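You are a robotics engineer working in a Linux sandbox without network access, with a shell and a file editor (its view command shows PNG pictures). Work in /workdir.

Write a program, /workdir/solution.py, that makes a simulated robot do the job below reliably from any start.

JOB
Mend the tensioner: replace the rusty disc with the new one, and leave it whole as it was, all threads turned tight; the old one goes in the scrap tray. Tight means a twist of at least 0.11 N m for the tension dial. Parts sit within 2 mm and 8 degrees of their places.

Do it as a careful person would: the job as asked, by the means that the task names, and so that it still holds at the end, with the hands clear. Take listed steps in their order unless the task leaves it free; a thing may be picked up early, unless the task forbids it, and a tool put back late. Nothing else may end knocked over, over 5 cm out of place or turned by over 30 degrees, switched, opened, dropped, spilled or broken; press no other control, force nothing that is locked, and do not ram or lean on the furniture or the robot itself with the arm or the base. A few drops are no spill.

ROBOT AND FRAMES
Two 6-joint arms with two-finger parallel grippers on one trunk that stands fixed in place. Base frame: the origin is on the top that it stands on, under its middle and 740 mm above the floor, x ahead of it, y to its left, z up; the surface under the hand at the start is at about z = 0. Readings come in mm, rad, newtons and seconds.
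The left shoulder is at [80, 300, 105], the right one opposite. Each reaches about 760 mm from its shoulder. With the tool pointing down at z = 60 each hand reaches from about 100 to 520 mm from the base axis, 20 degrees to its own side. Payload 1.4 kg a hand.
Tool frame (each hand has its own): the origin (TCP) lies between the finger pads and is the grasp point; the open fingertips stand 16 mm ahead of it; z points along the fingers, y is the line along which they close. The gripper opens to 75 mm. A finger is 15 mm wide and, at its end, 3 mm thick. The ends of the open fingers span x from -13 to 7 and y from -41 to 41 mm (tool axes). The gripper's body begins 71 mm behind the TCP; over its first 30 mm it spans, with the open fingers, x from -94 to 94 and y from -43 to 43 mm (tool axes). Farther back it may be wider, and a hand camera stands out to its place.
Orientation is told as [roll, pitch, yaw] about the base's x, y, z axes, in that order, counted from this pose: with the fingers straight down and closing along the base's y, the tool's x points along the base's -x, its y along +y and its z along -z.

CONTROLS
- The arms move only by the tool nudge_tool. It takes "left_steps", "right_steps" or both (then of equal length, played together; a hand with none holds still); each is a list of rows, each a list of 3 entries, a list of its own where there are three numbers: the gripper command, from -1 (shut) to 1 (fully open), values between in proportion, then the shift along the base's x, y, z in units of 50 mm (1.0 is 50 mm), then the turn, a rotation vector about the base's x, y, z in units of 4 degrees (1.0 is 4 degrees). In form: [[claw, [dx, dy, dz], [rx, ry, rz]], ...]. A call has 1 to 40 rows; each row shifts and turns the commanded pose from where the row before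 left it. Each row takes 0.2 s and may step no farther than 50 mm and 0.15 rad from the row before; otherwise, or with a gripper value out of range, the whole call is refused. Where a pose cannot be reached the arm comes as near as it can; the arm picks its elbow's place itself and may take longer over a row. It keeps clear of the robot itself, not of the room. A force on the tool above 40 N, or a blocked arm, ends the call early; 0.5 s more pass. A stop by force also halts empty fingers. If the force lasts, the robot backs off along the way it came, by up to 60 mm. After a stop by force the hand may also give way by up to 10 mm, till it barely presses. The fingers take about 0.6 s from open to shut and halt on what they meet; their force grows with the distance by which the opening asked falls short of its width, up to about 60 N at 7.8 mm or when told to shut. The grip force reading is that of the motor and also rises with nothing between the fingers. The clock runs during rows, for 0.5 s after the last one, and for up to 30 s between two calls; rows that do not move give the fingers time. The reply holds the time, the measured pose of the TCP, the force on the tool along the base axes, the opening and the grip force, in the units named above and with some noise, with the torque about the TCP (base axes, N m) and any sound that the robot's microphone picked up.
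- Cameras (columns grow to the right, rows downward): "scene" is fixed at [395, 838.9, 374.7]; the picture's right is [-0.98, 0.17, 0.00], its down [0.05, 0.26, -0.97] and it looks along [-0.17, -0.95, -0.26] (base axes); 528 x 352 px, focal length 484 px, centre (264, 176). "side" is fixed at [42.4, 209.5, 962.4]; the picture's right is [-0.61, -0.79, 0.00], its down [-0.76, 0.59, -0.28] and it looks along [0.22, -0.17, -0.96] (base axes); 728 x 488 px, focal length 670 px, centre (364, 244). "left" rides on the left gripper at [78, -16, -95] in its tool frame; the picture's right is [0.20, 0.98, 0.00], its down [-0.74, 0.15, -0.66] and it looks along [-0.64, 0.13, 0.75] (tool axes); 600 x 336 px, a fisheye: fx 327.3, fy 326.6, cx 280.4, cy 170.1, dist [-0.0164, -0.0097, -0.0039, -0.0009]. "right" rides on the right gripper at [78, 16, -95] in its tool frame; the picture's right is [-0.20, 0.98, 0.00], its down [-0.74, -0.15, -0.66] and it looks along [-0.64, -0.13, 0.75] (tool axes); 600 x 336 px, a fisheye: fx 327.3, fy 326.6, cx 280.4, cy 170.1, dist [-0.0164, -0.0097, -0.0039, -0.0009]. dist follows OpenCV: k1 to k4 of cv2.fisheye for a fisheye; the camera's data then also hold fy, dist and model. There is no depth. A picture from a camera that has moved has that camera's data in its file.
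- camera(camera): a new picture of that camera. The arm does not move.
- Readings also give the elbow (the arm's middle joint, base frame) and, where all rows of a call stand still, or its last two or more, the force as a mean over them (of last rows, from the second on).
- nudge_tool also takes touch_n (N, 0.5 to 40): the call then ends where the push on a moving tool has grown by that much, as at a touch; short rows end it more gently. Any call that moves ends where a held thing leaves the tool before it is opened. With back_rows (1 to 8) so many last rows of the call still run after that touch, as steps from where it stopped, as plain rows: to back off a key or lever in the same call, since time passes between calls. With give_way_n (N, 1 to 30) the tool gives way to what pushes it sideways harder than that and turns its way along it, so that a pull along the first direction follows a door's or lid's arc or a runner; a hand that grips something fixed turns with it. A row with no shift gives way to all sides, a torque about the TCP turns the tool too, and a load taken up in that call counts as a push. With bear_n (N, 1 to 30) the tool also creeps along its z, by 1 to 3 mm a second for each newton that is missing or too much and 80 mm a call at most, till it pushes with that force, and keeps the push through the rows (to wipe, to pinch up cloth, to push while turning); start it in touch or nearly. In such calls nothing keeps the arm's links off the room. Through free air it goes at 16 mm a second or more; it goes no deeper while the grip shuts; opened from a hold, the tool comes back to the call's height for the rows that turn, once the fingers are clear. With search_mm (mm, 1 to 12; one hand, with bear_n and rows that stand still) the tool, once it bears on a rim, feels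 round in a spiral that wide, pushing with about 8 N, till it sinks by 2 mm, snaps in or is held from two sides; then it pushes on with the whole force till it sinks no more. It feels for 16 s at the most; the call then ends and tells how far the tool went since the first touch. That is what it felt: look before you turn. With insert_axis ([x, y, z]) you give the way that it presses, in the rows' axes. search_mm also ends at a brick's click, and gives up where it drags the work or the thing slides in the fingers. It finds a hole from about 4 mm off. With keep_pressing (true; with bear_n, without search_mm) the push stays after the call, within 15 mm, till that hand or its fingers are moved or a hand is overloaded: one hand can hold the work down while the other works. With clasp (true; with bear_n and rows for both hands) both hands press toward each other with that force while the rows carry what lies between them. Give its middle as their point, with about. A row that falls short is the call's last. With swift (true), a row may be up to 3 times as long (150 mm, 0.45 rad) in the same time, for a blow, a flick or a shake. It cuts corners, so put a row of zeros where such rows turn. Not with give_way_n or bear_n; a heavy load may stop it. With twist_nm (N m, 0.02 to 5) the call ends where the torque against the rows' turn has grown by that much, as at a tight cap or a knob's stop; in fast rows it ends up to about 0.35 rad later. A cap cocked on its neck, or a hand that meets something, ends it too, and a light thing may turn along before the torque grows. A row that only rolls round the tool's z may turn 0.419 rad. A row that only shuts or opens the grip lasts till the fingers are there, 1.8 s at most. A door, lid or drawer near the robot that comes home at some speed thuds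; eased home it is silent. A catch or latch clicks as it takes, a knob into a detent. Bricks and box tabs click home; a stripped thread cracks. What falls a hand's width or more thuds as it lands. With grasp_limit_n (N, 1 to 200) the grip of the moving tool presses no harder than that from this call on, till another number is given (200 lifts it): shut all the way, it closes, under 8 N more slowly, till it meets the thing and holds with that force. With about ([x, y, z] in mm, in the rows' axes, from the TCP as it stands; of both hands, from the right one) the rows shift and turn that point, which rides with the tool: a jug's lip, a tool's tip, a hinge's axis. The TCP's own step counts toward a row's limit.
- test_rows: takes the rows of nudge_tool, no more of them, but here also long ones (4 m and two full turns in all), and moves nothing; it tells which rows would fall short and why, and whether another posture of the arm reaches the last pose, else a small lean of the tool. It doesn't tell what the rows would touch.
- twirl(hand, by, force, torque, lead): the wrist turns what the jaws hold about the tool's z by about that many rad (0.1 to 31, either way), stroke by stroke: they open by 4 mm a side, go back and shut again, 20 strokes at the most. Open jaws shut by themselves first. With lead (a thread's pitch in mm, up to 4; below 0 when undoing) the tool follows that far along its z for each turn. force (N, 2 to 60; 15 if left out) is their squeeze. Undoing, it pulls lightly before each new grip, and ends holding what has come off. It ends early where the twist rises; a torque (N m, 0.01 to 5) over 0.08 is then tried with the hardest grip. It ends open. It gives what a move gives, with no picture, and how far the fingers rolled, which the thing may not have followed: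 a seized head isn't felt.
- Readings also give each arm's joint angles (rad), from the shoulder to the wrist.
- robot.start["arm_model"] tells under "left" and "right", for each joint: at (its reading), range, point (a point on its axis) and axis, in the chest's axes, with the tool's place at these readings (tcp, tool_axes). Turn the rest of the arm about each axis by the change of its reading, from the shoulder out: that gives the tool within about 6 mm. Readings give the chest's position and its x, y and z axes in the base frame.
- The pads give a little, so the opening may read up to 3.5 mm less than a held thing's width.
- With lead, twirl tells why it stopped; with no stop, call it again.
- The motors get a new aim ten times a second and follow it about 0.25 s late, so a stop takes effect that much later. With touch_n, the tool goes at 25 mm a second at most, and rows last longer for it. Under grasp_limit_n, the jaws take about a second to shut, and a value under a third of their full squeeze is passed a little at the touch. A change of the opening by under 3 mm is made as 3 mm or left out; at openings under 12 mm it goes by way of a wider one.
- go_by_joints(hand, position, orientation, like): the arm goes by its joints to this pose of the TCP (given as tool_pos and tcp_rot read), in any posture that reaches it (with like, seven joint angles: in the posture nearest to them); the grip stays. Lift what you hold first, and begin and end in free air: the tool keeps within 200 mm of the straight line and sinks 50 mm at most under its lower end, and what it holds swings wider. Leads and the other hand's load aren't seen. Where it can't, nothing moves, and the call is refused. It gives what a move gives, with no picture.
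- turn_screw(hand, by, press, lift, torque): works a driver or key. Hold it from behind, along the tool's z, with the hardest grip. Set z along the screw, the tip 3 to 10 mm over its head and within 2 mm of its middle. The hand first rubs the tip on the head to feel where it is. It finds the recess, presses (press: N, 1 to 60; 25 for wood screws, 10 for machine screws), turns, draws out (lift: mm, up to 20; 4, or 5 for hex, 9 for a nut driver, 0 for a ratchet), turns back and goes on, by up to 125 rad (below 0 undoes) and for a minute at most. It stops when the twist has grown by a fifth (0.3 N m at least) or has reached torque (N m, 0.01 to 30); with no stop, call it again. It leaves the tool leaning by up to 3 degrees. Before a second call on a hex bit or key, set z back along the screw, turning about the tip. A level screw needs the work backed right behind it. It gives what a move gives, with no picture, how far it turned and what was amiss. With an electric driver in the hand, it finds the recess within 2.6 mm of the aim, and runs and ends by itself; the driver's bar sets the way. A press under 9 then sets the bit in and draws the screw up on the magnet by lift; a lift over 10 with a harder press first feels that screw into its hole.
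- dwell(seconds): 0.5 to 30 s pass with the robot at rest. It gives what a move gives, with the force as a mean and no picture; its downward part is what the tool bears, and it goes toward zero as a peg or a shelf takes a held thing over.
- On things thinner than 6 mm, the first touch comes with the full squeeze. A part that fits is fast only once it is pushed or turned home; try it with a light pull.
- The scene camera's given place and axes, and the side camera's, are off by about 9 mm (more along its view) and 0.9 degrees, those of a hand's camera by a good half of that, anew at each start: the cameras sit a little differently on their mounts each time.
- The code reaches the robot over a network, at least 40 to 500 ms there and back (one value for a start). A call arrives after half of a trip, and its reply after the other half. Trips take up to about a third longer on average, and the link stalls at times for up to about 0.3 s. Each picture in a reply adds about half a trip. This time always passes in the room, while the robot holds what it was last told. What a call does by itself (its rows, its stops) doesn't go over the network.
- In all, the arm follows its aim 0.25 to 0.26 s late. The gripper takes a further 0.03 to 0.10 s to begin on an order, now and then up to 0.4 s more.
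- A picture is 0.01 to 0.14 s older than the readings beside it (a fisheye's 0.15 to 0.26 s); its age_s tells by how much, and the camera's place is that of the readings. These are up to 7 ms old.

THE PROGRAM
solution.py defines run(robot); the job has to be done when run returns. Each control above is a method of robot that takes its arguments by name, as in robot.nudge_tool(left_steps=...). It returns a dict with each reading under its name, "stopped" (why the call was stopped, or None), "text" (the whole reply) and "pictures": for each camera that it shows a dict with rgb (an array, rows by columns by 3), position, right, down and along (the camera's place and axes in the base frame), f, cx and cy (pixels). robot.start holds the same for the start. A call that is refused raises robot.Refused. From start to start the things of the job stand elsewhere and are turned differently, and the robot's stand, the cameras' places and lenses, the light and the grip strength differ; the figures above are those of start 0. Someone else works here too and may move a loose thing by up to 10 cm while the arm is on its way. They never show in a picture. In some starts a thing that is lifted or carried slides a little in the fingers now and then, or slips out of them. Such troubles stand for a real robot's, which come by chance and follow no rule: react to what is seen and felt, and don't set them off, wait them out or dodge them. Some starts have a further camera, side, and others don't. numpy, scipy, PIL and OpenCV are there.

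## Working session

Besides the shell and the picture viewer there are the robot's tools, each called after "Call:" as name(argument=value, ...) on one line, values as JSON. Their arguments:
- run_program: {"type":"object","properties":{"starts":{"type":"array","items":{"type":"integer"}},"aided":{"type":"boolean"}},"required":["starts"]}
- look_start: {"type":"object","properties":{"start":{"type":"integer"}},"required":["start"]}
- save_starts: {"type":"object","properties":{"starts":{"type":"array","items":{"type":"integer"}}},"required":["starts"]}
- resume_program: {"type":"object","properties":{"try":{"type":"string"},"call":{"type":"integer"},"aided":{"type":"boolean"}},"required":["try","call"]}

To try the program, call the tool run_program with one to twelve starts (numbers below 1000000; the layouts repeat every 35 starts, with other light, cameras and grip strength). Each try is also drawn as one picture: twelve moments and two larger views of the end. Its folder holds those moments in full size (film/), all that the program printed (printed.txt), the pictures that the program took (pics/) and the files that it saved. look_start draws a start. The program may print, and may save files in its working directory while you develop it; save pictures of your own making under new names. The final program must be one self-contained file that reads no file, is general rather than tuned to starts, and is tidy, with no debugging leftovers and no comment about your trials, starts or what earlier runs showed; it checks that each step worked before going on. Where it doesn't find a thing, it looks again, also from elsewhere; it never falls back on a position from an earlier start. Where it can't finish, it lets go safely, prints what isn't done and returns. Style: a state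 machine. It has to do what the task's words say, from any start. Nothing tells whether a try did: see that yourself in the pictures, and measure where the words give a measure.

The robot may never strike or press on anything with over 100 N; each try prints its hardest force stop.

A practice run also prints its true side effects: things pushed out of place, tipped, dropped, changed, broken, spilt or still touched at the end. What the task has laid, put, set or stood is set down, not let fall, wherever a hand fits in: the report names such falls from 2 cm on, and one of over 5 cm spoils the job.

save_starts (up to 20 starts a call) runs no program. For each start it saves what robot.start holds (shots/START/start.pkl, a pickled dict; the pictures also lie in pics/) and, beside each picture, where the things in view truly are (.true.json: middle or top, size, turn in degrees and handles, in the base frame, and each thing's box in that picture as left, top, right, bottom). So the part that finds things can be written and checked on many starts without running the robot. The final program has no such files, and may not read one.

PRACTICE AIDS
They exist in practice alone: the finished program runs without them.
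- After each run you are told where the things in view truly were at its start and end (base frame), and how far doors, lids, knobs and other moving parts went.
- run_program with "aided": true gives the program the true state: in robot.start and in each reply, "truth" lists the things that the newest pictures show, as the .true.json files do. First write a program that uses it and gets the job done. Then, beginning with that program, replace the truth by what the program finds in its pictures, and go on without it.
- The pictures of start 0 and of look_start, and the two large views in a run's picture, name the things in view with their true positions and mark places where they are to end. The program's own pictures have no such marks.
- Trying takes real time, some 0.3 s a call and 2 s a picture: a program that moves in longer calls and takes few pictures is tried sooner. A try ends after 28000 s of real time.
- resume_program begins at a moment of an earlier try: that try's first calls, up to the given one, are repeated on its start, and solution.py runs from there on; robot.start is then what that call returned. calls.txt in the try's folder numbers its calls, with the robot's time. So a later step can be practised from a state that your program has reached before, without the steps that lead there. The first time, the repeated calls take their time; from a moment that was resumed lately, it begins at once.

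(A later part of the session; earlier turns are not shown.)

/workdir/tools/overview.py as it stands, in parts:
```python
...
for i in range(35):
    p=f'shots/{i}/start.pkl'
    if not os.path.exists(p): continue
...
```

View /workdir/tmp/ov0.png

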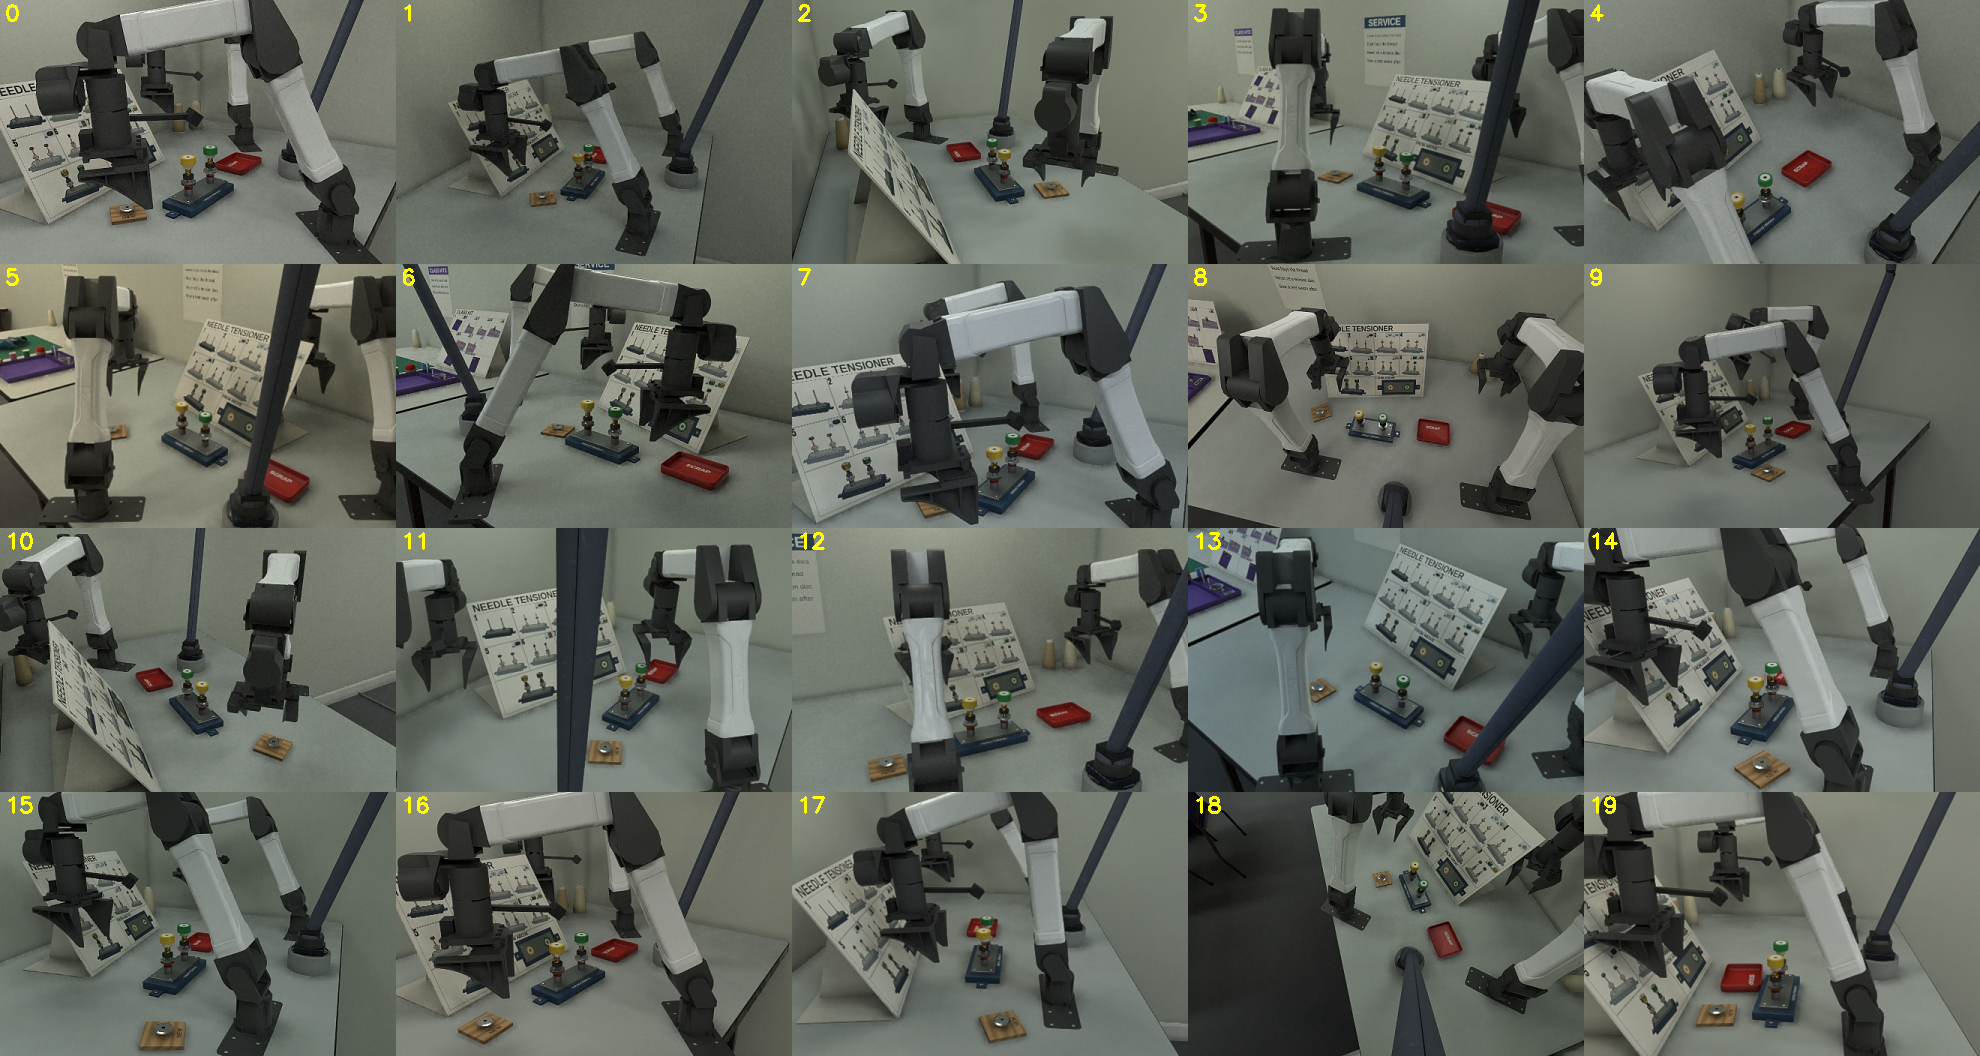

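View /workdir/tmp/ov1.png

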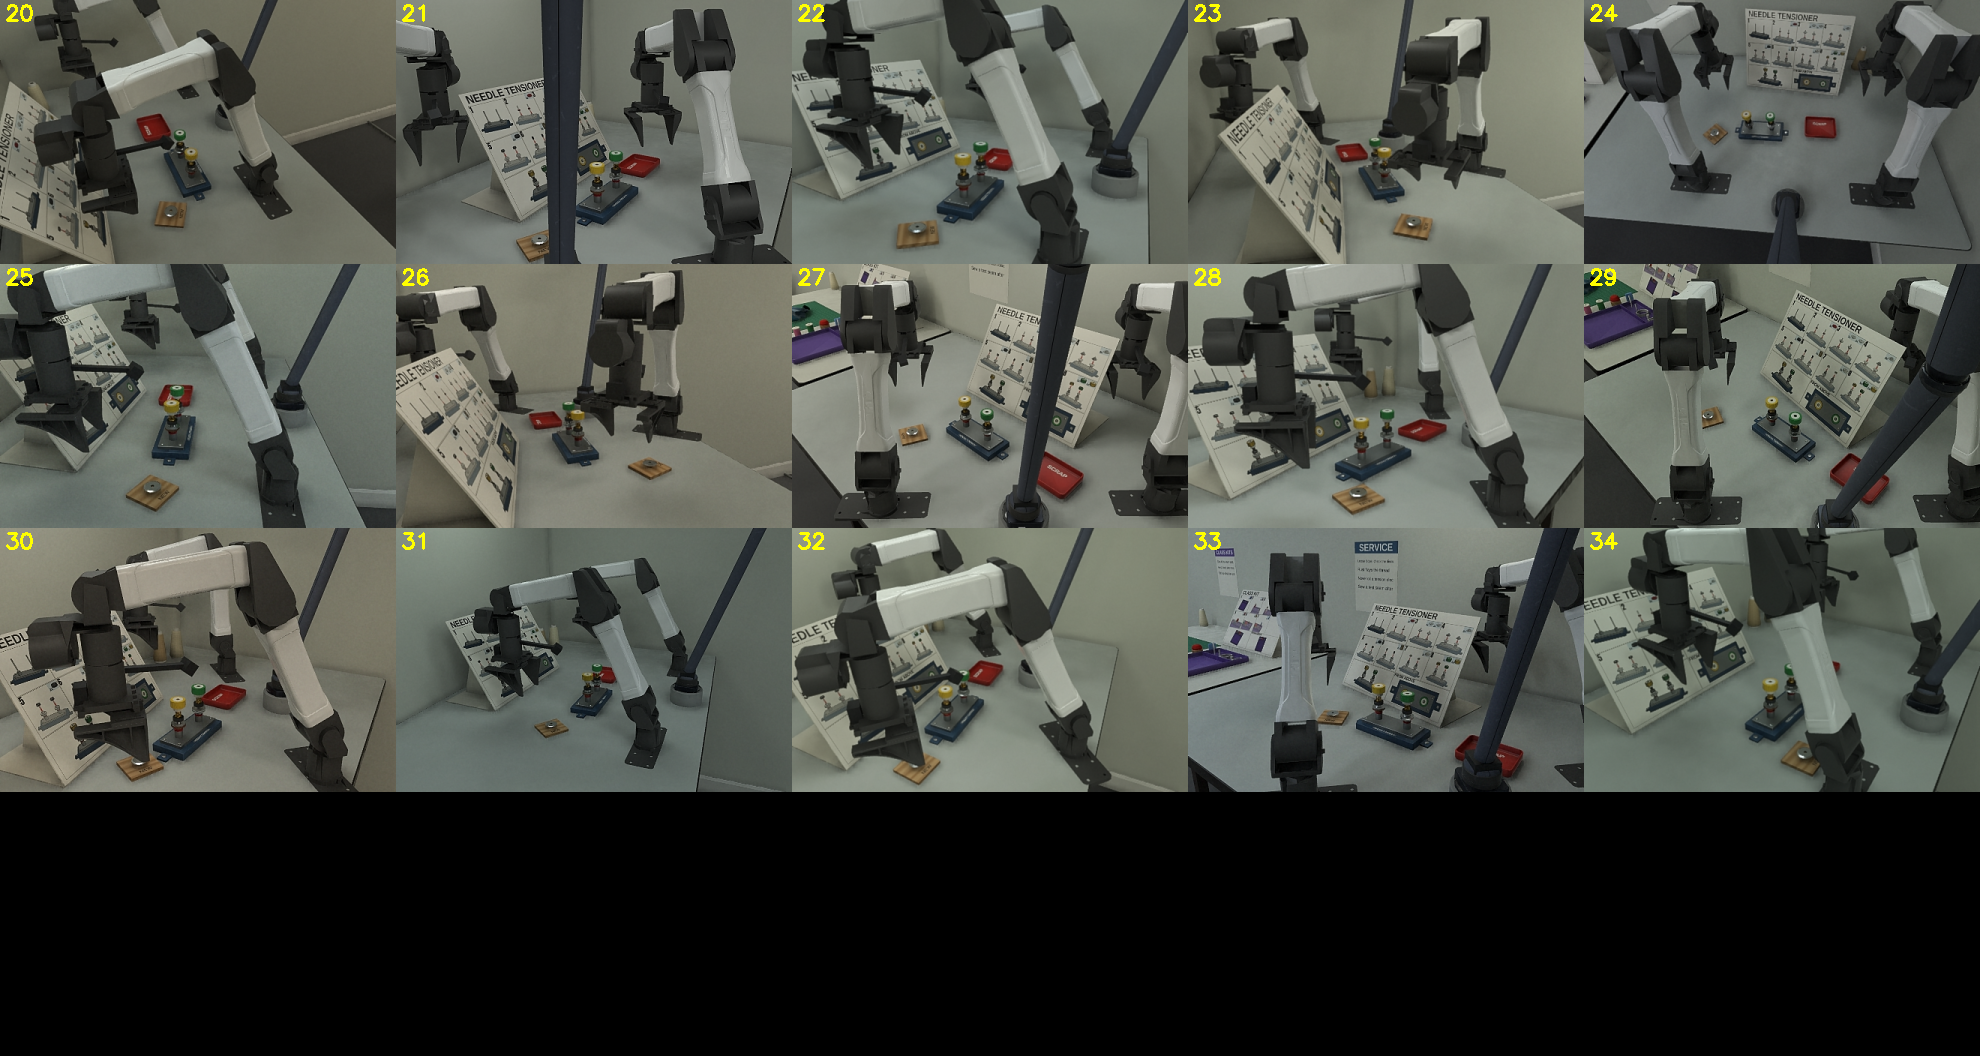

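```bash
cd /workdir; mkdir -p exp; cat > exp/lib0.py <<'E'
import numpy as np, cv2, pickle, time
from scipy.spatial.transform import Rotation as Rot
np.set_printoptions(precision=2, suppress=True, linewidth=160)
R0=np.diag([-1.,1,-1])
def rmat(rpy): return Rot.from_euler('xyz',rpy).as_matrix()@R0
def rdeg(r,p,y): return rmat(np.radians([r,p,y]))
class Arm:
    def __init__(s,robot,side):
        s.r=robot; s.side=side; s.last=robot.start; s.grip=1.0; s.log=[]
        s.cp=s.pos.copy(); s.cR=s.R.copy()
    @property
    def pos(s): return np.array(s.last[s.side+'_tool_pos'])
    @property
    def R(s): return rmat(s.last[s.side+'_tcp_rot'])
    def g(s,k): return s.last[s.side+'_'+k]
    def rows(s,p,R,step=25,rstep=0.12,grip=None,tail=0):
        if grip is not None: s.grip=grip
        d=np.array(p)-s.cp; rv=Rot.from_matrix(R@s.cR.T).as_rotvec()
        n=int(max(1,np.ceil(np.linalg.norm(d)/step),np.ceil(np.linalg.norm(rv)/rstep)))
        s.cp=np.array(p,float); s.cR=R
        return [[s.grip,list(d/n/50),list(np.degrees(rv)/n/4)]]*n+[[s.grip,[0,0,0],[0,0,0]]]*tail
    def move(s,p,R=None,step=25,rstep=0.12,grip=None,tail=0,tag='',**kw):
        R=s.cR if R is None else R
        rows=s.rows(p,R,step,rstep,grip,tail)
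        for i in range(0,len(rows),40):
            s.last=s.r.nudge_tool(**{s.side+'_steps':rows[i:i+40]},**kw)
        s.show(tag); return s.last
    def show(s,tag=''):
        print(tag,'t',s.last['time'],'cmd',s.cp,'pos',s.pos,'err',s.pos-s.cp,'rerr',np.degrees(Rot.from_matrix(s.R@s.cR.T).as_rotvec()),'F',s.g('wrist_force'),'T',s.g('wrist_torque'),'w',s.g('grip_width'),s.g('grip_force'),s.last['stopped'] or '')
    def pic(s,name,cam=None):
        r=s.r.camera(camera=cam or s.side)
        d={k:v for k,v in r.items()}
        pickle.dump(d,open(name+'.pkl','wb'))
        return r
def things(r,name): return [t for t in r['truth'] if t['name']==name]
E
cat > exp/e1.py <<'E'
def run(robot):
    print(type(robot.start['truth']), str(robot.start['truth'])[:300])
    L=Arm(robot,'left')
    P=np.array([309.,132,0])
    L.move([380,280,200],rdeg(0,0,0))
    print(L.last['text']); print(L.last.keys(), L.last['pictures'].keys())
    L.move([309,132,200],rdeg(0,0,-45)); r=L.pic('a'); print(r['text']); print(r.keys())
    L.move([309,132,150]); L.pic('b')
    L.move([309,132,150],tail=3); 
    L.move([309,132,107]); L.pic('c')
    L.move([309,132,150])
    L.move([280,161,150],rdeg(0,0,-45));
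    L.move([275,166,90],rdeg(0,-35,0)@R0@np.eye(3) if 0 else rdeg(0,-35,-45)); L.pic('d')
    L.move([275,166,200],rdeg(0,-35,-45)); L.pic('e')
    L.move([340,100,230],rdeg(0,-35,-45)); L.pic('f')
    L.move([380,160,200],rdeg(0,0,-45))
    L.move([420,130,60],rdeg(0,0,-45)); L.pic('g')
E
cat exp/lib0.py exp/e1.py > solution.py
```

```text
(no output)
```

Call:
run_program(starts=[7], aided=true)

```text
start 7: the program ran to its end; ended at 23 s after 19 calls; force stops 0; side effects: tension rest is still touched; picture: runs/004_start7/film.png
truly, at the start (base frame, mm): felt washer middle [309.0, 132.0, 44.0], turned -135.0 degrees; new disc middle [427.0, 123.0, 13.0], turned -170.0 degrees; disc middle [309.0, 132.0, 61.0], turned -135.0 degrees; release collar middle [309.0, 132.0, 70.0], turned -135.0 degrees; tension spring middle [309.0, 132.0, 82.0], turned -135.0 degrees; spring collar middle [309.0, 132.0, 94.0], turned -135.0 degrees; felt washer middle [250.0, 73.0, 44.0], turned -135.0 degrees; disc middle [250.0, 73.0, 51.0], turned -135.0 degrees; disc middle [250.0, 73.0, 61.0], turned -135.0 degrees; release collar middle [250.0, 73.0, 70.0], turned -135.0 degrees; tension spring middle [250.0, 73.0, 82.0], turned -135.0 degrees; spring collar middle [250.0, 73.0, 94.0], turned -135.0 degrees; tension dial middle [309.0, 132.0, 106.0], turned -135.0 degrees; tension dial middle [250.0, 73.0, 106.0], turned -135.0 degrees; rusty disc middle [309.0, 132.0, 51.0], turned -135.0 degrees; scrap tray top [138.0, -81.0, 4.0], turned -135.0 degrees
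truly, at the end (base frame, mm): felt washer middle [309.0, 132.0, 44.0], turned -135.0 degrees; new disc middle [427.0, 123.0, 13.0], turned -170.0 degrees; disc middle [309.0, 132.0, 61.0], turned -135.0 degrees; release collar middle [309.0, 132.0, 70.0], turned -135.0 degrees; tension spring middle [309.0, 132.0, 82.0], turned -135.0 degrees; spring collar middle [309.0, 132.0, 94.0], turned -135.0 degrees; felt washer middle [250.0, 73.0, 44.0], turned -135.0 degrees; disc middle [250.0, 73.0, 51.0], turned -135.0 degrees; disc middle [250.0, 73.0, 61.0], turned -135.0 degrees; release collar middle [250.0, 73.0, 70.0], turned -135.0 degrees; tension spring middle [250.0, 73.0, 82.0], turned -135.0 degrees; spring collar middle [250.0, 73.0, 94.0], turned -135.0 degrees; tension dial middle [309.0, 132.0, 106.0], turned -135.0 degrees; tension dial middle [250.0, 73.0, 106.0], turned -135.0 degrees; rusty disc middle [309.0, 132.0, 51.0], turned -135.0 degrees; scrap tray top [138.0, -81.0, 4.0], turned -135.0 degrees
.0, 1.735, 1.335, 1.567, 0.007]
right_elbow: [104.1, -300.0, 367.8]
left joints allow a turn about the tool's z of: [2.094, -2.094]
chest position: [-0.2, 0.3, 105.0]
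chest axes: [[1.0, 0.0, 0.0], [0.0, 1.0, 0.0], [0.0, 0.0, 1.0]]
dict_keys(['stopped', 'text', 'time', 'left_tool_pos', 'left_tcp_rot', 'left_wrist_force', 'left_wrist_torque', 'left_grip_width', 'left_grip_force', 'left_joint angles', 'left_elbow', 'left hand out of reach, approached as far as the arm can', 'right_tool_pos', 'right_tcp_rot', 'right_wrist_force', 'right_wrist_torque', 'right_grip_width', 'right_grip_force', 'right_joint angles', 'right_elbow', "left joints allow a turn about the tool's z of", 'chest position', 'chest axes', 'truth', 'pictures']) dict_keys([])
 t 3.5 cmd [309. 132. 200.] pos [317.8 140.4 155.8] err [  8.8   8.4 -44.2] rerr [0.16 0.41 0.42] F [-1.2, 0.5, -0.7] T [0.02, -0.03, 0.02] w 74.9 0.0 
taken
dict_keys(['stopped', 'text', 'taken', 'truth', 'pictures'])
 t 5.1 cmd [309. 132. 150.] pos [317.9 139.7 103.8] err [  8.9   7.7 -46.2] rerr [0.36 0.61 0.42] F [1.3, 0.5, -0.3] T [0.0, 0.0, 0.02] w 74.9 0.1 
 t 7.1 cmd [309. 132. 150.] pos [317.5 139.3 103.9] err [  8.5   7.3 -46.1] rerr [0.36 0.61 0.31] F [-0.1, -1.5, 0.4] T [0.01, 0.03, -0.04] w 74.9 0.2 
 t 8.3 cmd [309. 132. 107.] pos [317.5 139.3  64.7] err [  8.5   7.3 -42.3] rerr [-0.16 -0.    0.31] F [-0.6, -1.6, 1.2] T [0.02, 0.02, -0.03] w 74.9 0.1 
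 t 10.0 cmd [309. 132. 150.] pos [318.4 138.8 101.4] err [  9.4   6.8 -48.6] rerr [0.28 0.69 0.2 ] F [-1.2, 0.1, -0.6] T [-0.03, -0.01, 0.0] w 74.9 0.2 
 t 11.3 cmd [280. 161. 150.] pos [288.3 168.  103.7] err [  8.3   7.  -46.3] rerr [0.36 0.61 0.25] F [1.8, -1.9, 1.0] T [-0.01, 0.03, 0.02] w 74.9 0.2 
 t 13.3 cmd [275. 166.  90.] pos [283.1 174.6  45.6] err [  8.1   8.6 -44.4] rerr [0.22 0.49 0.18] F [1.4, -0.8, 1.1] T [0.04, 0.06, 0.03] w 74.9 0.0 
 t 15.5 cmd [275. 166. 200.] pos [284.7 174.5 153. ] err [  9.7   8.5 -47. ] rerr [0.13 0.26 0.01] F [-1.4, 0.7, -2.2] T [-0.03, 0.0, 0.01] w 74.9 0.2 
 t 17.5 cmd [340. 100. 230.] pos [349.5 107.6 184.8] err [  9.5   7.6 -45.2] rerr [ 0.01  0.14 -0.1 ] F [-1.5, 0.6, -1.5] T [0.0, -0.03, -0.02] w 74.9 0.1 
 t 20.0 cmd [380. 160. 200.] pos [389.  162.5 153. ] err [  9.    2.5 -47. ] rerr [-1.54 -2.11 -0.08] F [-0.3, 0.2, -0.9] T [-0.04, -0.01, -0.01] w 74.9 0.0 
 t 21.9 cmd [420. 130.  60.] pos [426.  134.7  23.3] err [  6.    4.7 -36.7] rerr [-1.14 -1.13 -0.09] F [0.8, 1.4, 4.5] T [-0.16, 0.12, -0.01] w 74.9 0.1
```

```bash
cd /workdir; ls runs/004_start7 runs/004_start7/pics | head -50 | tr '\n' ' '; head -c 1800 runs/004_start7/printed.txt | tail -c 1400; cat > tools/mont.py <<'E'
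import sys, cv2, numpy as np
out=sys.argv[1]; cols=int(sys.argv[2]); sc=float(sys.argv[3]); fs=sys.argv[4:]
ims=[]
for f in fs:
    im=cv2.imread(f); im=cv2.resize(im,None,fx=sc,fy=sc,interpolation=cv2.INTER_CUBIC if sc>1 else cv2.INTER_AREA)
    im=(255*(im/255.)**0.7).astype(np.uint8)
    cv2.putText(im,f.split('/')[-1][:-4],(5,15),0,0.5,(0,255,255),1); ims.append(im)
h=max(i.shape[0] for i in ims); w=max(i.shape[1] for i in ims)
ims=[cv2.copyMakeBorder(i,0,h-i.shape[0],0,w-i.shape[1],0) for i in ims]
while len(ims)%cols: ims.append(np.zeros_like(ims[0]))
cv2.imwrite(out,np.vstack([np.hstack(ims[r*cols:(r+1)*cols]) for r in range(len(ims)//cols)]))
E
python3 tools/mont.py tmp/m.png 3 1 $(ls runs/004_start7/pics/*left.png | tail -7)
```

```text
runs/004_start7: a.pkl b.pkl c.pkl calls.txt d.pkl e.pkl f.pkl film film.png g.pkl pics printed.txt solution.py  runs/004_start7/pics: 000_left.json 000_left.png 000_right.json 000_right.png 000_scene.json 000_scene.png 000_side.json 000_side.png 003_left.json 003_left.png 006_left.json 006_left.png 009_left.json 009_left.png 014_left.json 014_left.png 016_left.json 016_left.png 019_left.json 019_left.png 022_left.json 022_left.png .23 -0.52 -0.  ] F [1.1, 1.0, 0.5] T [0.02, -0.01, 0.02] w 74.9 0.0 
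time: 1.3
left_tool_pos: [392.5, 288.0, 153.4]
left_tcp_rot: [-0.004, -0.009, 0.0]
left_wrist_force: [1.1, 1.0, 0.5]
left_wrist_torque: [0.02, -0.01, 0.02]
left_grip_width: 74.9
left_grip_force: 0.0
left_joint angles: [0.031, 0.417, 0.0, 1.204, 1.511, 1.569, 0.031]
left_elbow: [187.0, 296.1, 346.0]
left hand out of reach, approached as far as the arm can: row 3 (row 3: joint 4 at its end (1 is at the shoulder); short by 24.0 mm and 0.0 rad)
right_tool_pos: [307.2, -297.5, 125.1]
right_tcp_rot: [0.004, 0.019, 0.001]
right_wrist_force: [0.5, -0.2, -0.2]
right_wrist_torque: [0.02, 0.0, -0.03]
right_grip_width: 74.9
right_grip_force: 0.2
right_joint angles: [0.007, 0.089, 0.0, 1.735, 1.335, 1.567, 0.007]
right_elbow: [104.1, -300.0, 367.8]
left joints allow a turn about the tool's z of: [2.094, -2.094]
chest position: [-0.2, 0.3, 105.0]
chest axes: [[1.0, 0.0, 0.0], [0.0, 1.0, 0.0], [0.0, 0.0, 1.0]]
dict_keys(['stopped', 'text', 'time', 'left_tool_pos', 'left_tcp_rot', 'left_wrist_force', 'left_wrist_torque', 'left_grip_width', 'left_grip_force', 'left_joint angles', 'left_elbow', 'left hand out of reach, approached as far as the arm can', 'right_tool_pos', 'right_tcp_rot', 'right_wrist_force', 'right_wrist_torque', 'right_grip_width', 'right_grip_force', 'right_joint angles', 'right_elbow', "left joints allow a t
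```

View /workdir/tmp/m.png

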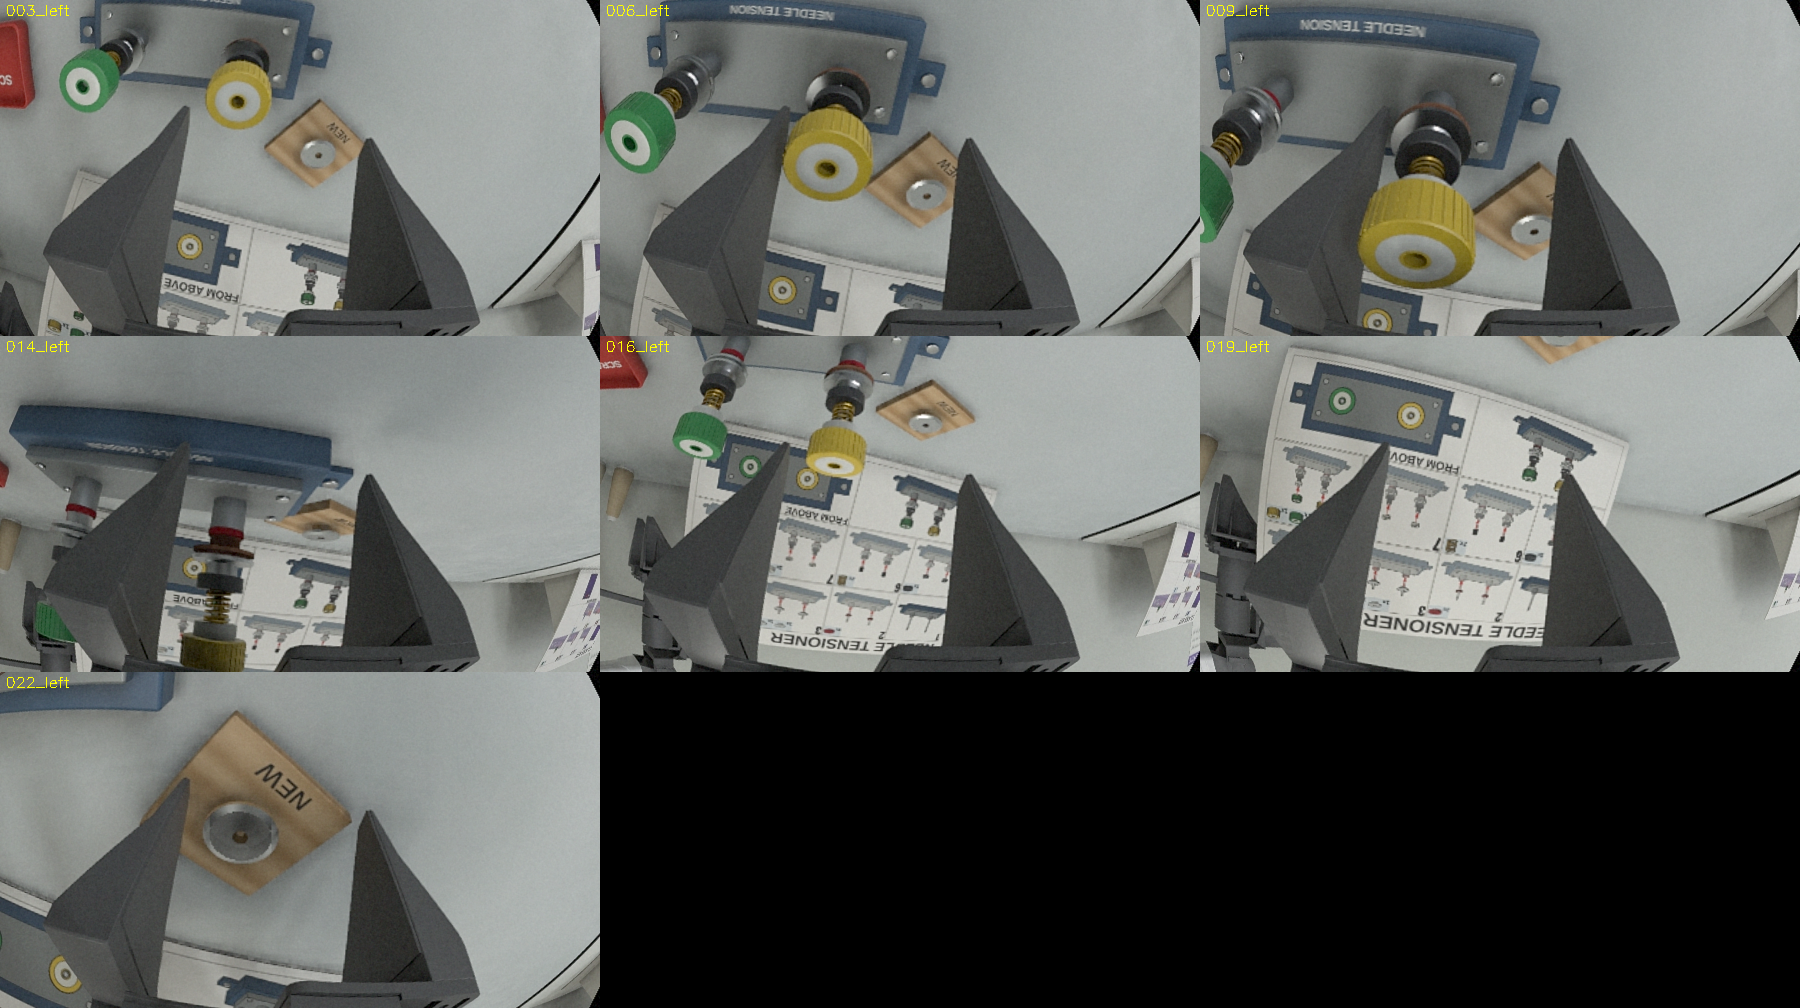

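```bash
cd /workdir; cat > tools/crop.py <<'E'
import sys, cv2, numpy as np
# out  scale  file x0 y0 x1 y1 ...
out=sys.argv[1]; sc=float(sys.argv[2]); a=sys.argv[3:]; ims=[]
for i in range(0,len(a),5):
    im=cv2.imread(a[i]); x0,y0,x1,y1=map(int,a[i+1:i+5])
    im=cv2.resize(im[y0:y1,x0:x1],None,fx=sc,fy=sc,interpolation=cv2.INTER_CUBIC)
    im=(255*(im/255.)**0.55).astype(np.uint8)
    for x in range((x0+19)//20*20,x1,20): cv2.putText(im,str(x),(int((x-x0+.5)*sc)-10,12),0,0.35,(0,255,255),1); cv2.line(im,(int((x-x0+.5)*sc),14),(int((x-x0+.5)*sc),20),(0,255,255))
    for y in range((y0+19)//20*20,y1,20): cv2.putText(im,str(y),(8,int((y-y0+.5)*sc)+4),0,0.35,(0,255,255),1); cv2.line(im,(0,int((y-y0+.5)*sc)),(6,int((y-y0+.5)*sc)),(0,255,255))
    ims.append(im)
h=max(i.shape[0] for i in ims)
cv2.imwrite(out,np.hstack([cv2.copyMakeBorder(i,0,h-i.shape[0],0,4,0) for i in ims]))
E
python3 tools/crop.py tmp/m.png 4 runs/004_start7/pics/014_left.png 160 140 290 336 runs/004_start7/pics/009_left.png 150 80 290 300 runs/004_start7/pics/022_left.png 185 110 295 210
```

```text
(no output)
```

View /workdir/tmp/m.png

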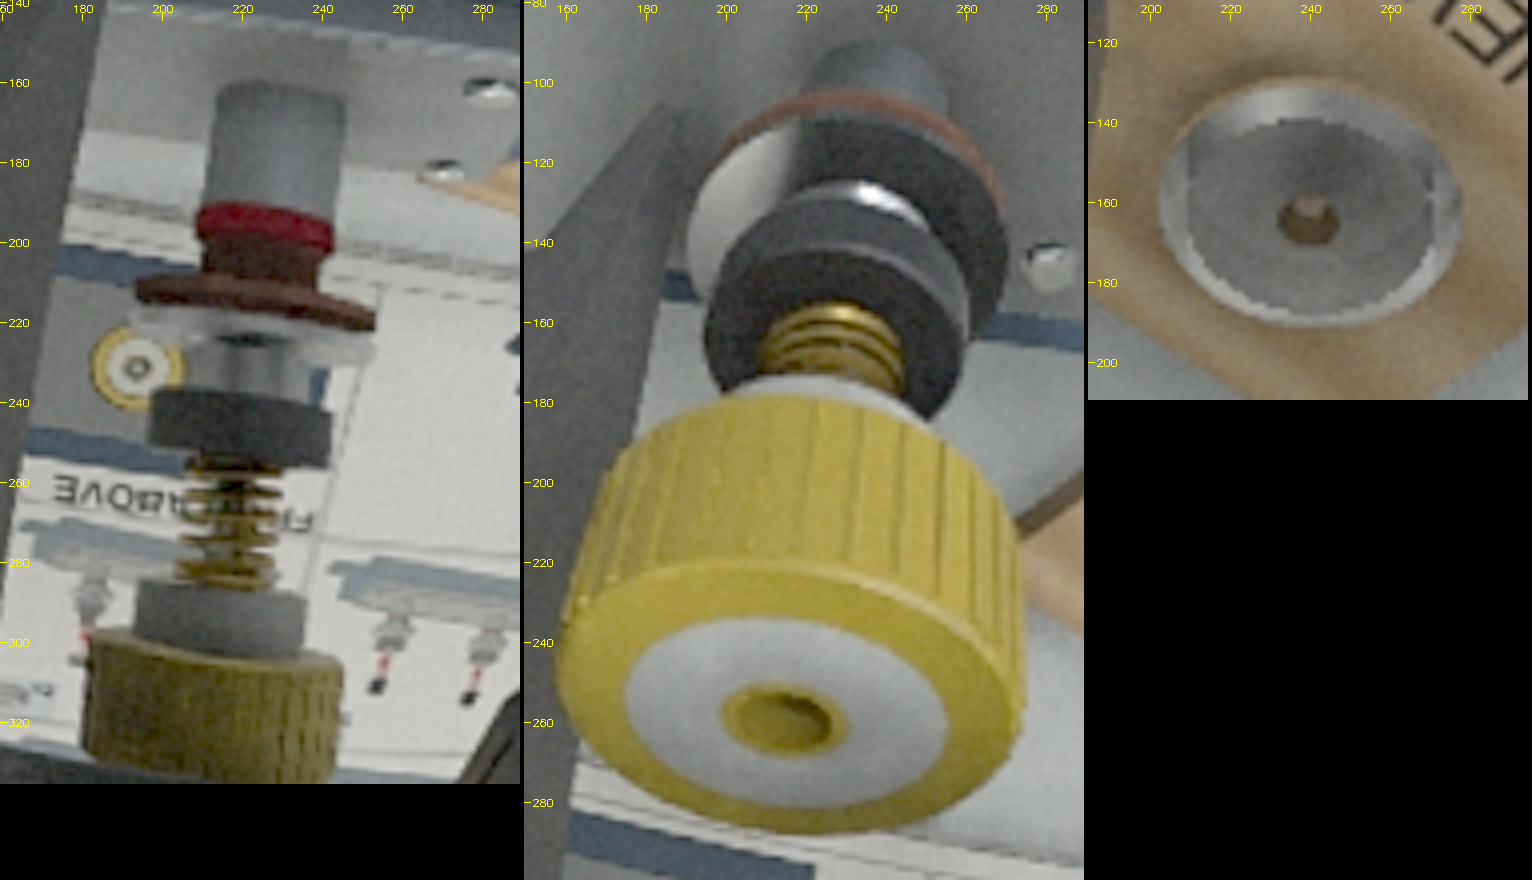

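```bash
cd /workdir; python3 - <<'E'
import pickle, numpy as np, cv2
ims=[]
for i in range(35):
    s=pickle.load(open(f'shots/{i}/start.pkl','rb'))
    for c in ['left']:
        p=s['pictures'][c]
        if i<6: print(i,p['rgb'].shape,p['f'],p['fy'],p['cx'],p['cy'],p['dist'],np.median(p['rgb'].reshape(-1,3),0))
        im=cv2.resize(p['rgb'][...,::-1],(300,168),interpolation=cv2.INTER_AREA); cv2.putText(im,str(i),(5,20),0,0.6,(0,255,255),1); ims.append(im)
ims.append(np.zeros_like(ims[0]))
cv2.imwrite('tmp/m.png',np.vstack([np.hstack(ims[r*6:r*6+6]) for r in range(6)]))
E
cat runs/004_start7/calls.txt | head -8 | cut -c1-200
```

```text
0 (336, 600, 3) 327.3 326.6 280.4 170.1 [-0.0164 -0.0097 -0.0039 -0.0009] [86. 90. 82.]
1 (336, 600, 3) 327.3 326.6 280.4 170.1 [-0.0164 -0.0097 -0.0039 -0.0009] [ 96. 104.  99.]
2 (336, 600, 3) 327.3 326.6 280.4 170.1 [-0.0164 -0.0097 -0.0039 -0.0009] [129. 134. 118.]
3 (336, 600, 3) 327.3 326.6 280.4 170.1 [-0.0164 -0.0097 -0.0039 -0.0009] [112. 116. 105.]
4 (336, 600, 3) 327.3 326.6 280.4 170.1 [-0.0164 -0.0097 -0.0039 -0.0009] [106. 119. 112.]
5 (336, 600, 3) 327.3 326.6 280.4 170.1 [-0.0164 -0.0097 -0.0039 -0.0009] [116. 115.  96.]
1 1.3 s nudge_tool
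2 3.5 s nudge_tool
3 3.7 s camera
4 5.1 s nudge_tool
5 5.4 s camera
6 7.1 s nudge_tool
7 8.3 s nudge_tool
8 8.6 s camera
```

View /workdir/tmp/m.png

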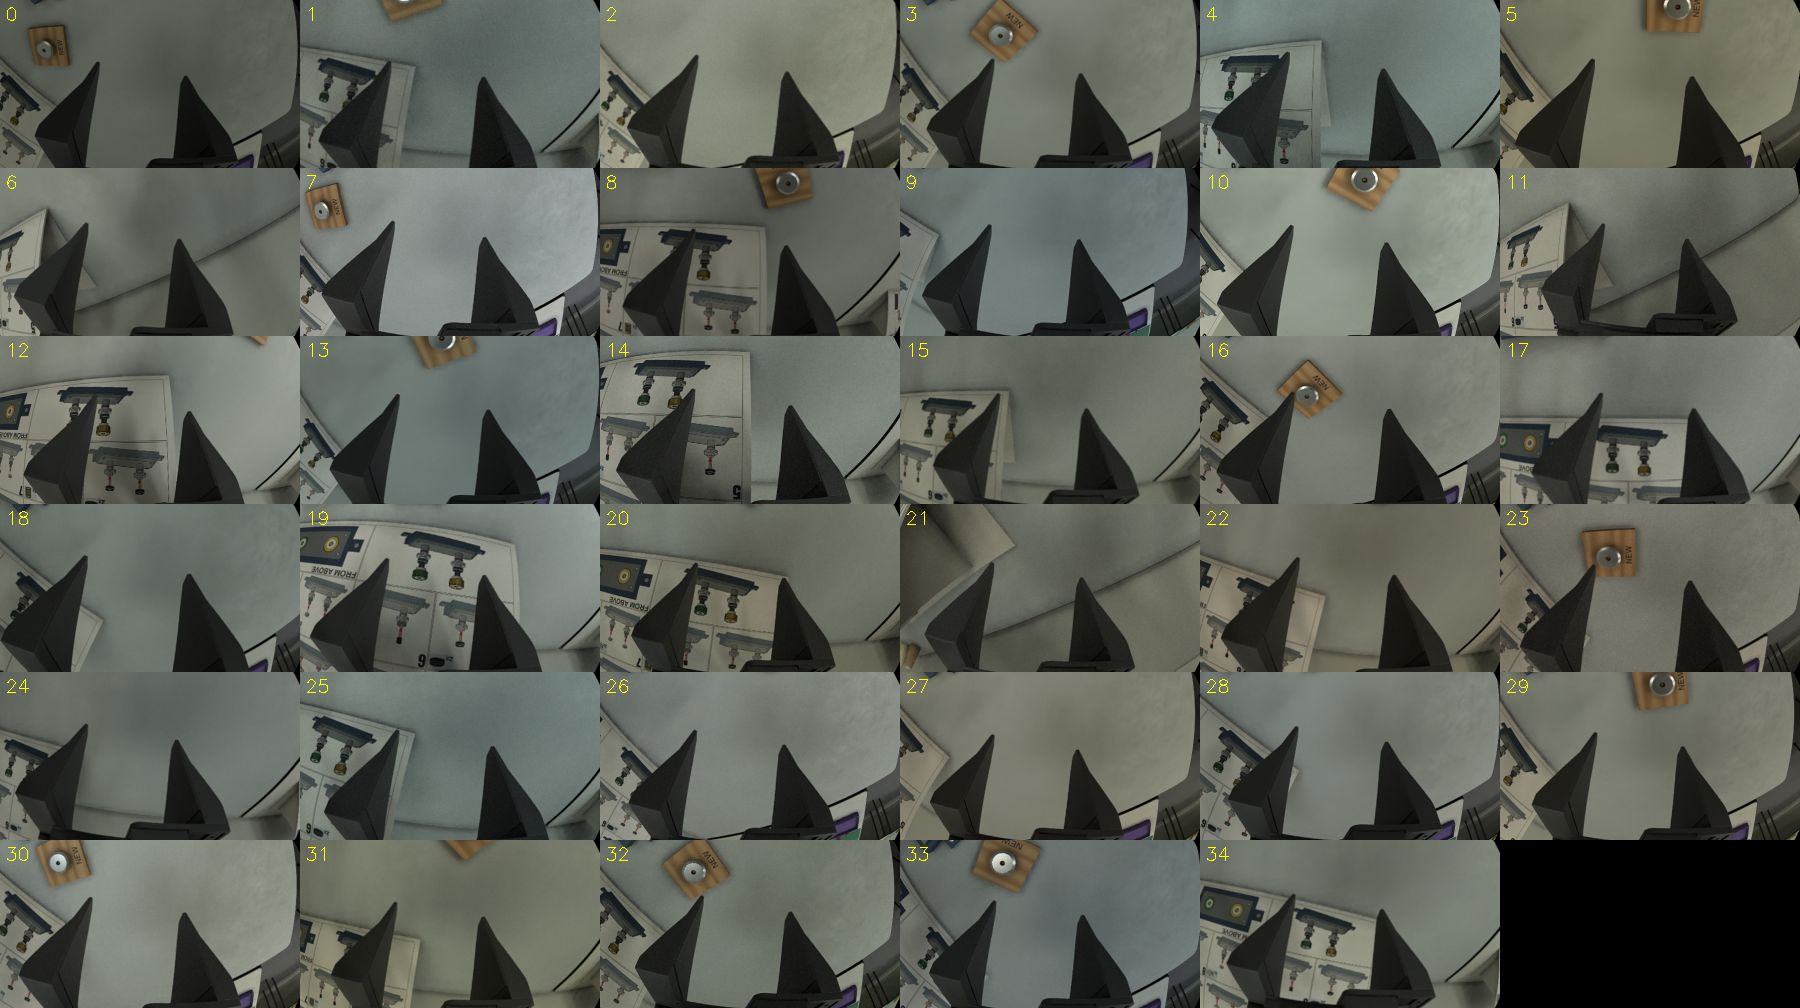

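```bash
cd /workdir; python3 - <<'E'
import pickle, numpy as np
exec(open('exp/lib0.py').read())
for i in [0,1,2,3,11,21]:
    s=pickle.load(open(f'shots/{i}/start.pkl','rb'))
    for c in ['left','right']:
        p=s['pictures'][c]; R=rmat(s[c+'_tcp_rot']); 
        print(i,c,R.T@(p['position']-s[c+'_tool_pos']),np.round(R.T@p['along'],3).tolist(),np.round(R.T@p['right'],3).tolist())
E
python3 - <<'E'
import re
s=open('/workdir/exp/lib0.py').read()
s=s.replace("d={k:v for k,v in r.items()}","d=dict(s.last); d['pictures']=r['pictures']; d['truth']=r.get('truth'); d['side']=s.side")
s=s.replace("print(tag,'t',s.last['time'],'cmd',s.cp,'pos',s.pos,'err'","print(tag,'t',s.last['time'],'cmd',s.cp,'err'")
s=s.replace("s.last['stopped'] or '')","s.last['stopped'] or '', [v for k,v in s.last.items() if 'reach' in k])")
s+='''
def quiet():
    import sys
    f=open('log.txt','w'); sys.stdout=f; return f
'''
s=s.replace("f=open('log.txt','w'); sys.stdout=f; return f","global print\n    import builtins\n    f=open('log.txt','w',buffering=1)\n    print=lambda *a,**k: builtins.print(*a,file=f,**k)")
open('/workdir/exp/lib0.py','w').write(s)
E
cat > exp/e2.py <<'E'
def run(robot):
    quiet()
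    L=Arm(robot,'left')
    L.move([330,330,120],rdeg(0,0,20),tail=2)
    for k,g in enumerate([1,0.5,0.1,-0.15,-0.4,-0.65,-1]):
        L.move(L.cp,grip=g,tail=4); L.pic(f'f{k}')
    L.move([330,300,145],grip=1)
    L.move([300,140,145],rdeg(0,0,-45),tail=2); L.pic('v0')
    n=1
    for p,r in [([290,110,145],(0,0,-45)),([265,130,145],(0,0,-45)),([265,130,145],(0,0,-80)),([290,150,145],(0,0,-10)),([250,150,145],(0,-15,-45)),([230,150,100],(0,-15,-45)),([230,150,60],(0,-5,-45)),([260,190,60],(0,-5,-70)),([260,190,145],(0,-5,-70)),([300,125,145],(0,0,-45))]:
        L.move(p,rdeg(*r),tail=2); L.pic(f'v{n}'); n+=1
    p0=np.array([300,125,135.]); L.move(p0,tail=2)
    for ax in range(3):
        for d in [1,2,3,4,5,4,3,2,1,0,-1,-2,0]:
            p=p0.copy(); p[ax]+=d; L.move(p,tag=f'ax{ax} {d}')
            if d in (5,-2): L.pic(f'h{ax}_{d}')
    for k in range(3): L.move(L.cp,tail=5,tag='still')
    for k,y in enumerate([-100,-70,-45,-20,10,-45]):
        L.move(p0,rdeg(0,0,y),tail=2); L.pic(f'y{k}')
E
cat exp/lib0.py exp/e2.py > solution.py
```

```text
0 left [ 78.37 -16.44 -94.08] [-0.642, 0.132, 0.755] [0.203, 0.979, 0.002]
0 right [ 78.73  16.06 -95.41] [-0.642, -0.134, 0.755] [-0.203, 0.979, 0.001]
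1 left [ 78.06 -16.44 -94.53] [-0.643, 0.133, 0.754] [0.204, 0.979, 0.002]
1 right [ 78.58  16.03 -94.94] [-0.643, -0.135, 0.754] [-0.204, 0.979, 0.001]
2 left [ 77.55 -16.33 -94.52] [-0.644, 0.133, 0.753] [0.202, 0.979, 0.001]
2 right [ 77.04  16.54 -95.3 ] [-0.644, -0.134, 0.754] [-0.204, 0.979, -0.001]
3 left [ 78.16 -16.13 -94.26] [-0.644, 0.133, 0.754] [0.203, 0.979, -0.0]
3 right [ 78.72  15.57 -95.28] [-0.642, -0.132, 0.755] [-0.203, 0.979, -0.001]
11 left [ 77.78 -16.29 -93.45] [-0.643, 0.133, 0.754] [0.202, 0.979, 0.0]
11 right [ 78.82  15.47 -95.42] [-0.642, -0.134, 0.755] [-0.203, 0.979, 0.001]
21 left [ 77.79 -16.21 -94.74] [-0.642, 0.132, 0.755] [0.202, 0.979, 0.0]
21 right [ 77.38  15.13 -95.55] [-0.642, -0.133, 0.755] [-0.204, 0.979, -0.0]
```

Call:
run_program(starts=[7])

```text
start 7: the program ran to its end; ended at 113 s after 99 calls; force stops 0; side effects: none; picture: runs/005_start7/film.png
truly, at the start (base frame, mm): felt washer middle [309.0, 132.0, 44.0], turned -135.0 degrees; new disc middle [427.0, 123.0, 13.0], turned -170.0 degrees; disc middle [309.0, 132.0, 61.0], turned -135.0 degrees; release collar middle [309.0, 132.0, 70.0], turned -135.0 degrees; tension spring middle [309.0, 132.0, 82.0], turned -135.0 degrees; spring collar middle [309.0, 132.0, 94.0], turned -135.0 degrees; felt washer middle [250.0, 73.0, 44.0], turned -135.0 degrees; disc middle [250.0, 73.0, 51.0], turned -135.0 degrees; disc middle [250.0, 73.0, 61.0], turned -135.0 degrees; release collar middle [250.0, 73.0, 70.0], turned -135.0 degrees; tension spring middle [250.0, 73.0, 82.0], turned -135.0 degrees; spring collar middle [250.0, 73.0, 94.0], turned -135.0 degrees; tension dial middle [309.0, 132.0, 106.0], turned -135.0 degrees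; tension dial middle [250.0, 73.0, 106.0], turned -135.0 degrees; rusty disc middle [309.0, 132.0, 51.0], turned -135.0 degrees; scrap tray top [138.0, -81.0, 4.0], turned -135.0 degrees
truly, at the end (base frame, mm): felt washer middle [309.0, 132.0, 44.0], turned -135.0 degrees; new disc middle [427.0, 123.0, 13.0], turned -170.0 degrees; disc middle [309.0, 132.0, 61.0], turned -135.0 degrees; release collar middle [309.0, 132.0, 70.0], turned -135.0 degrees; tension spring middle [309.0, 132.0, 82.0], turned -135.0 degrees; spring collar middle [309.0, 132.0, 94.0], turned -135.0 degrees; felt washer middle [250.0, 73.0, 44.0], turned -135.0 degrees; disc middle [250.0, 73.0, 51.0], turned -135.0 degrees; disc middle [250.0, 73.0, 61.0], turned -135.0 degrees; release collar middle [250.0, 73.0, 70.0], turned -135.0 degrees; tension spring middle [250.0, 73.0, 82.0], turned -135.0 degrees; spring collar middle [250.0, 73.0, 94.0], turned -135.0 degrees; tension dial middle [309.0, 132.0, 106.0], turned -135.0 degrees; tension dial middle [250.0, 73.0, 106.0], turned -135.0 degrees; rusty disc middle [309.0, 132.0, 51.0], turned -135.0 degrees; scrap tray top [138.0, -81.0, 4.0], turned -135.0 degrees
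```

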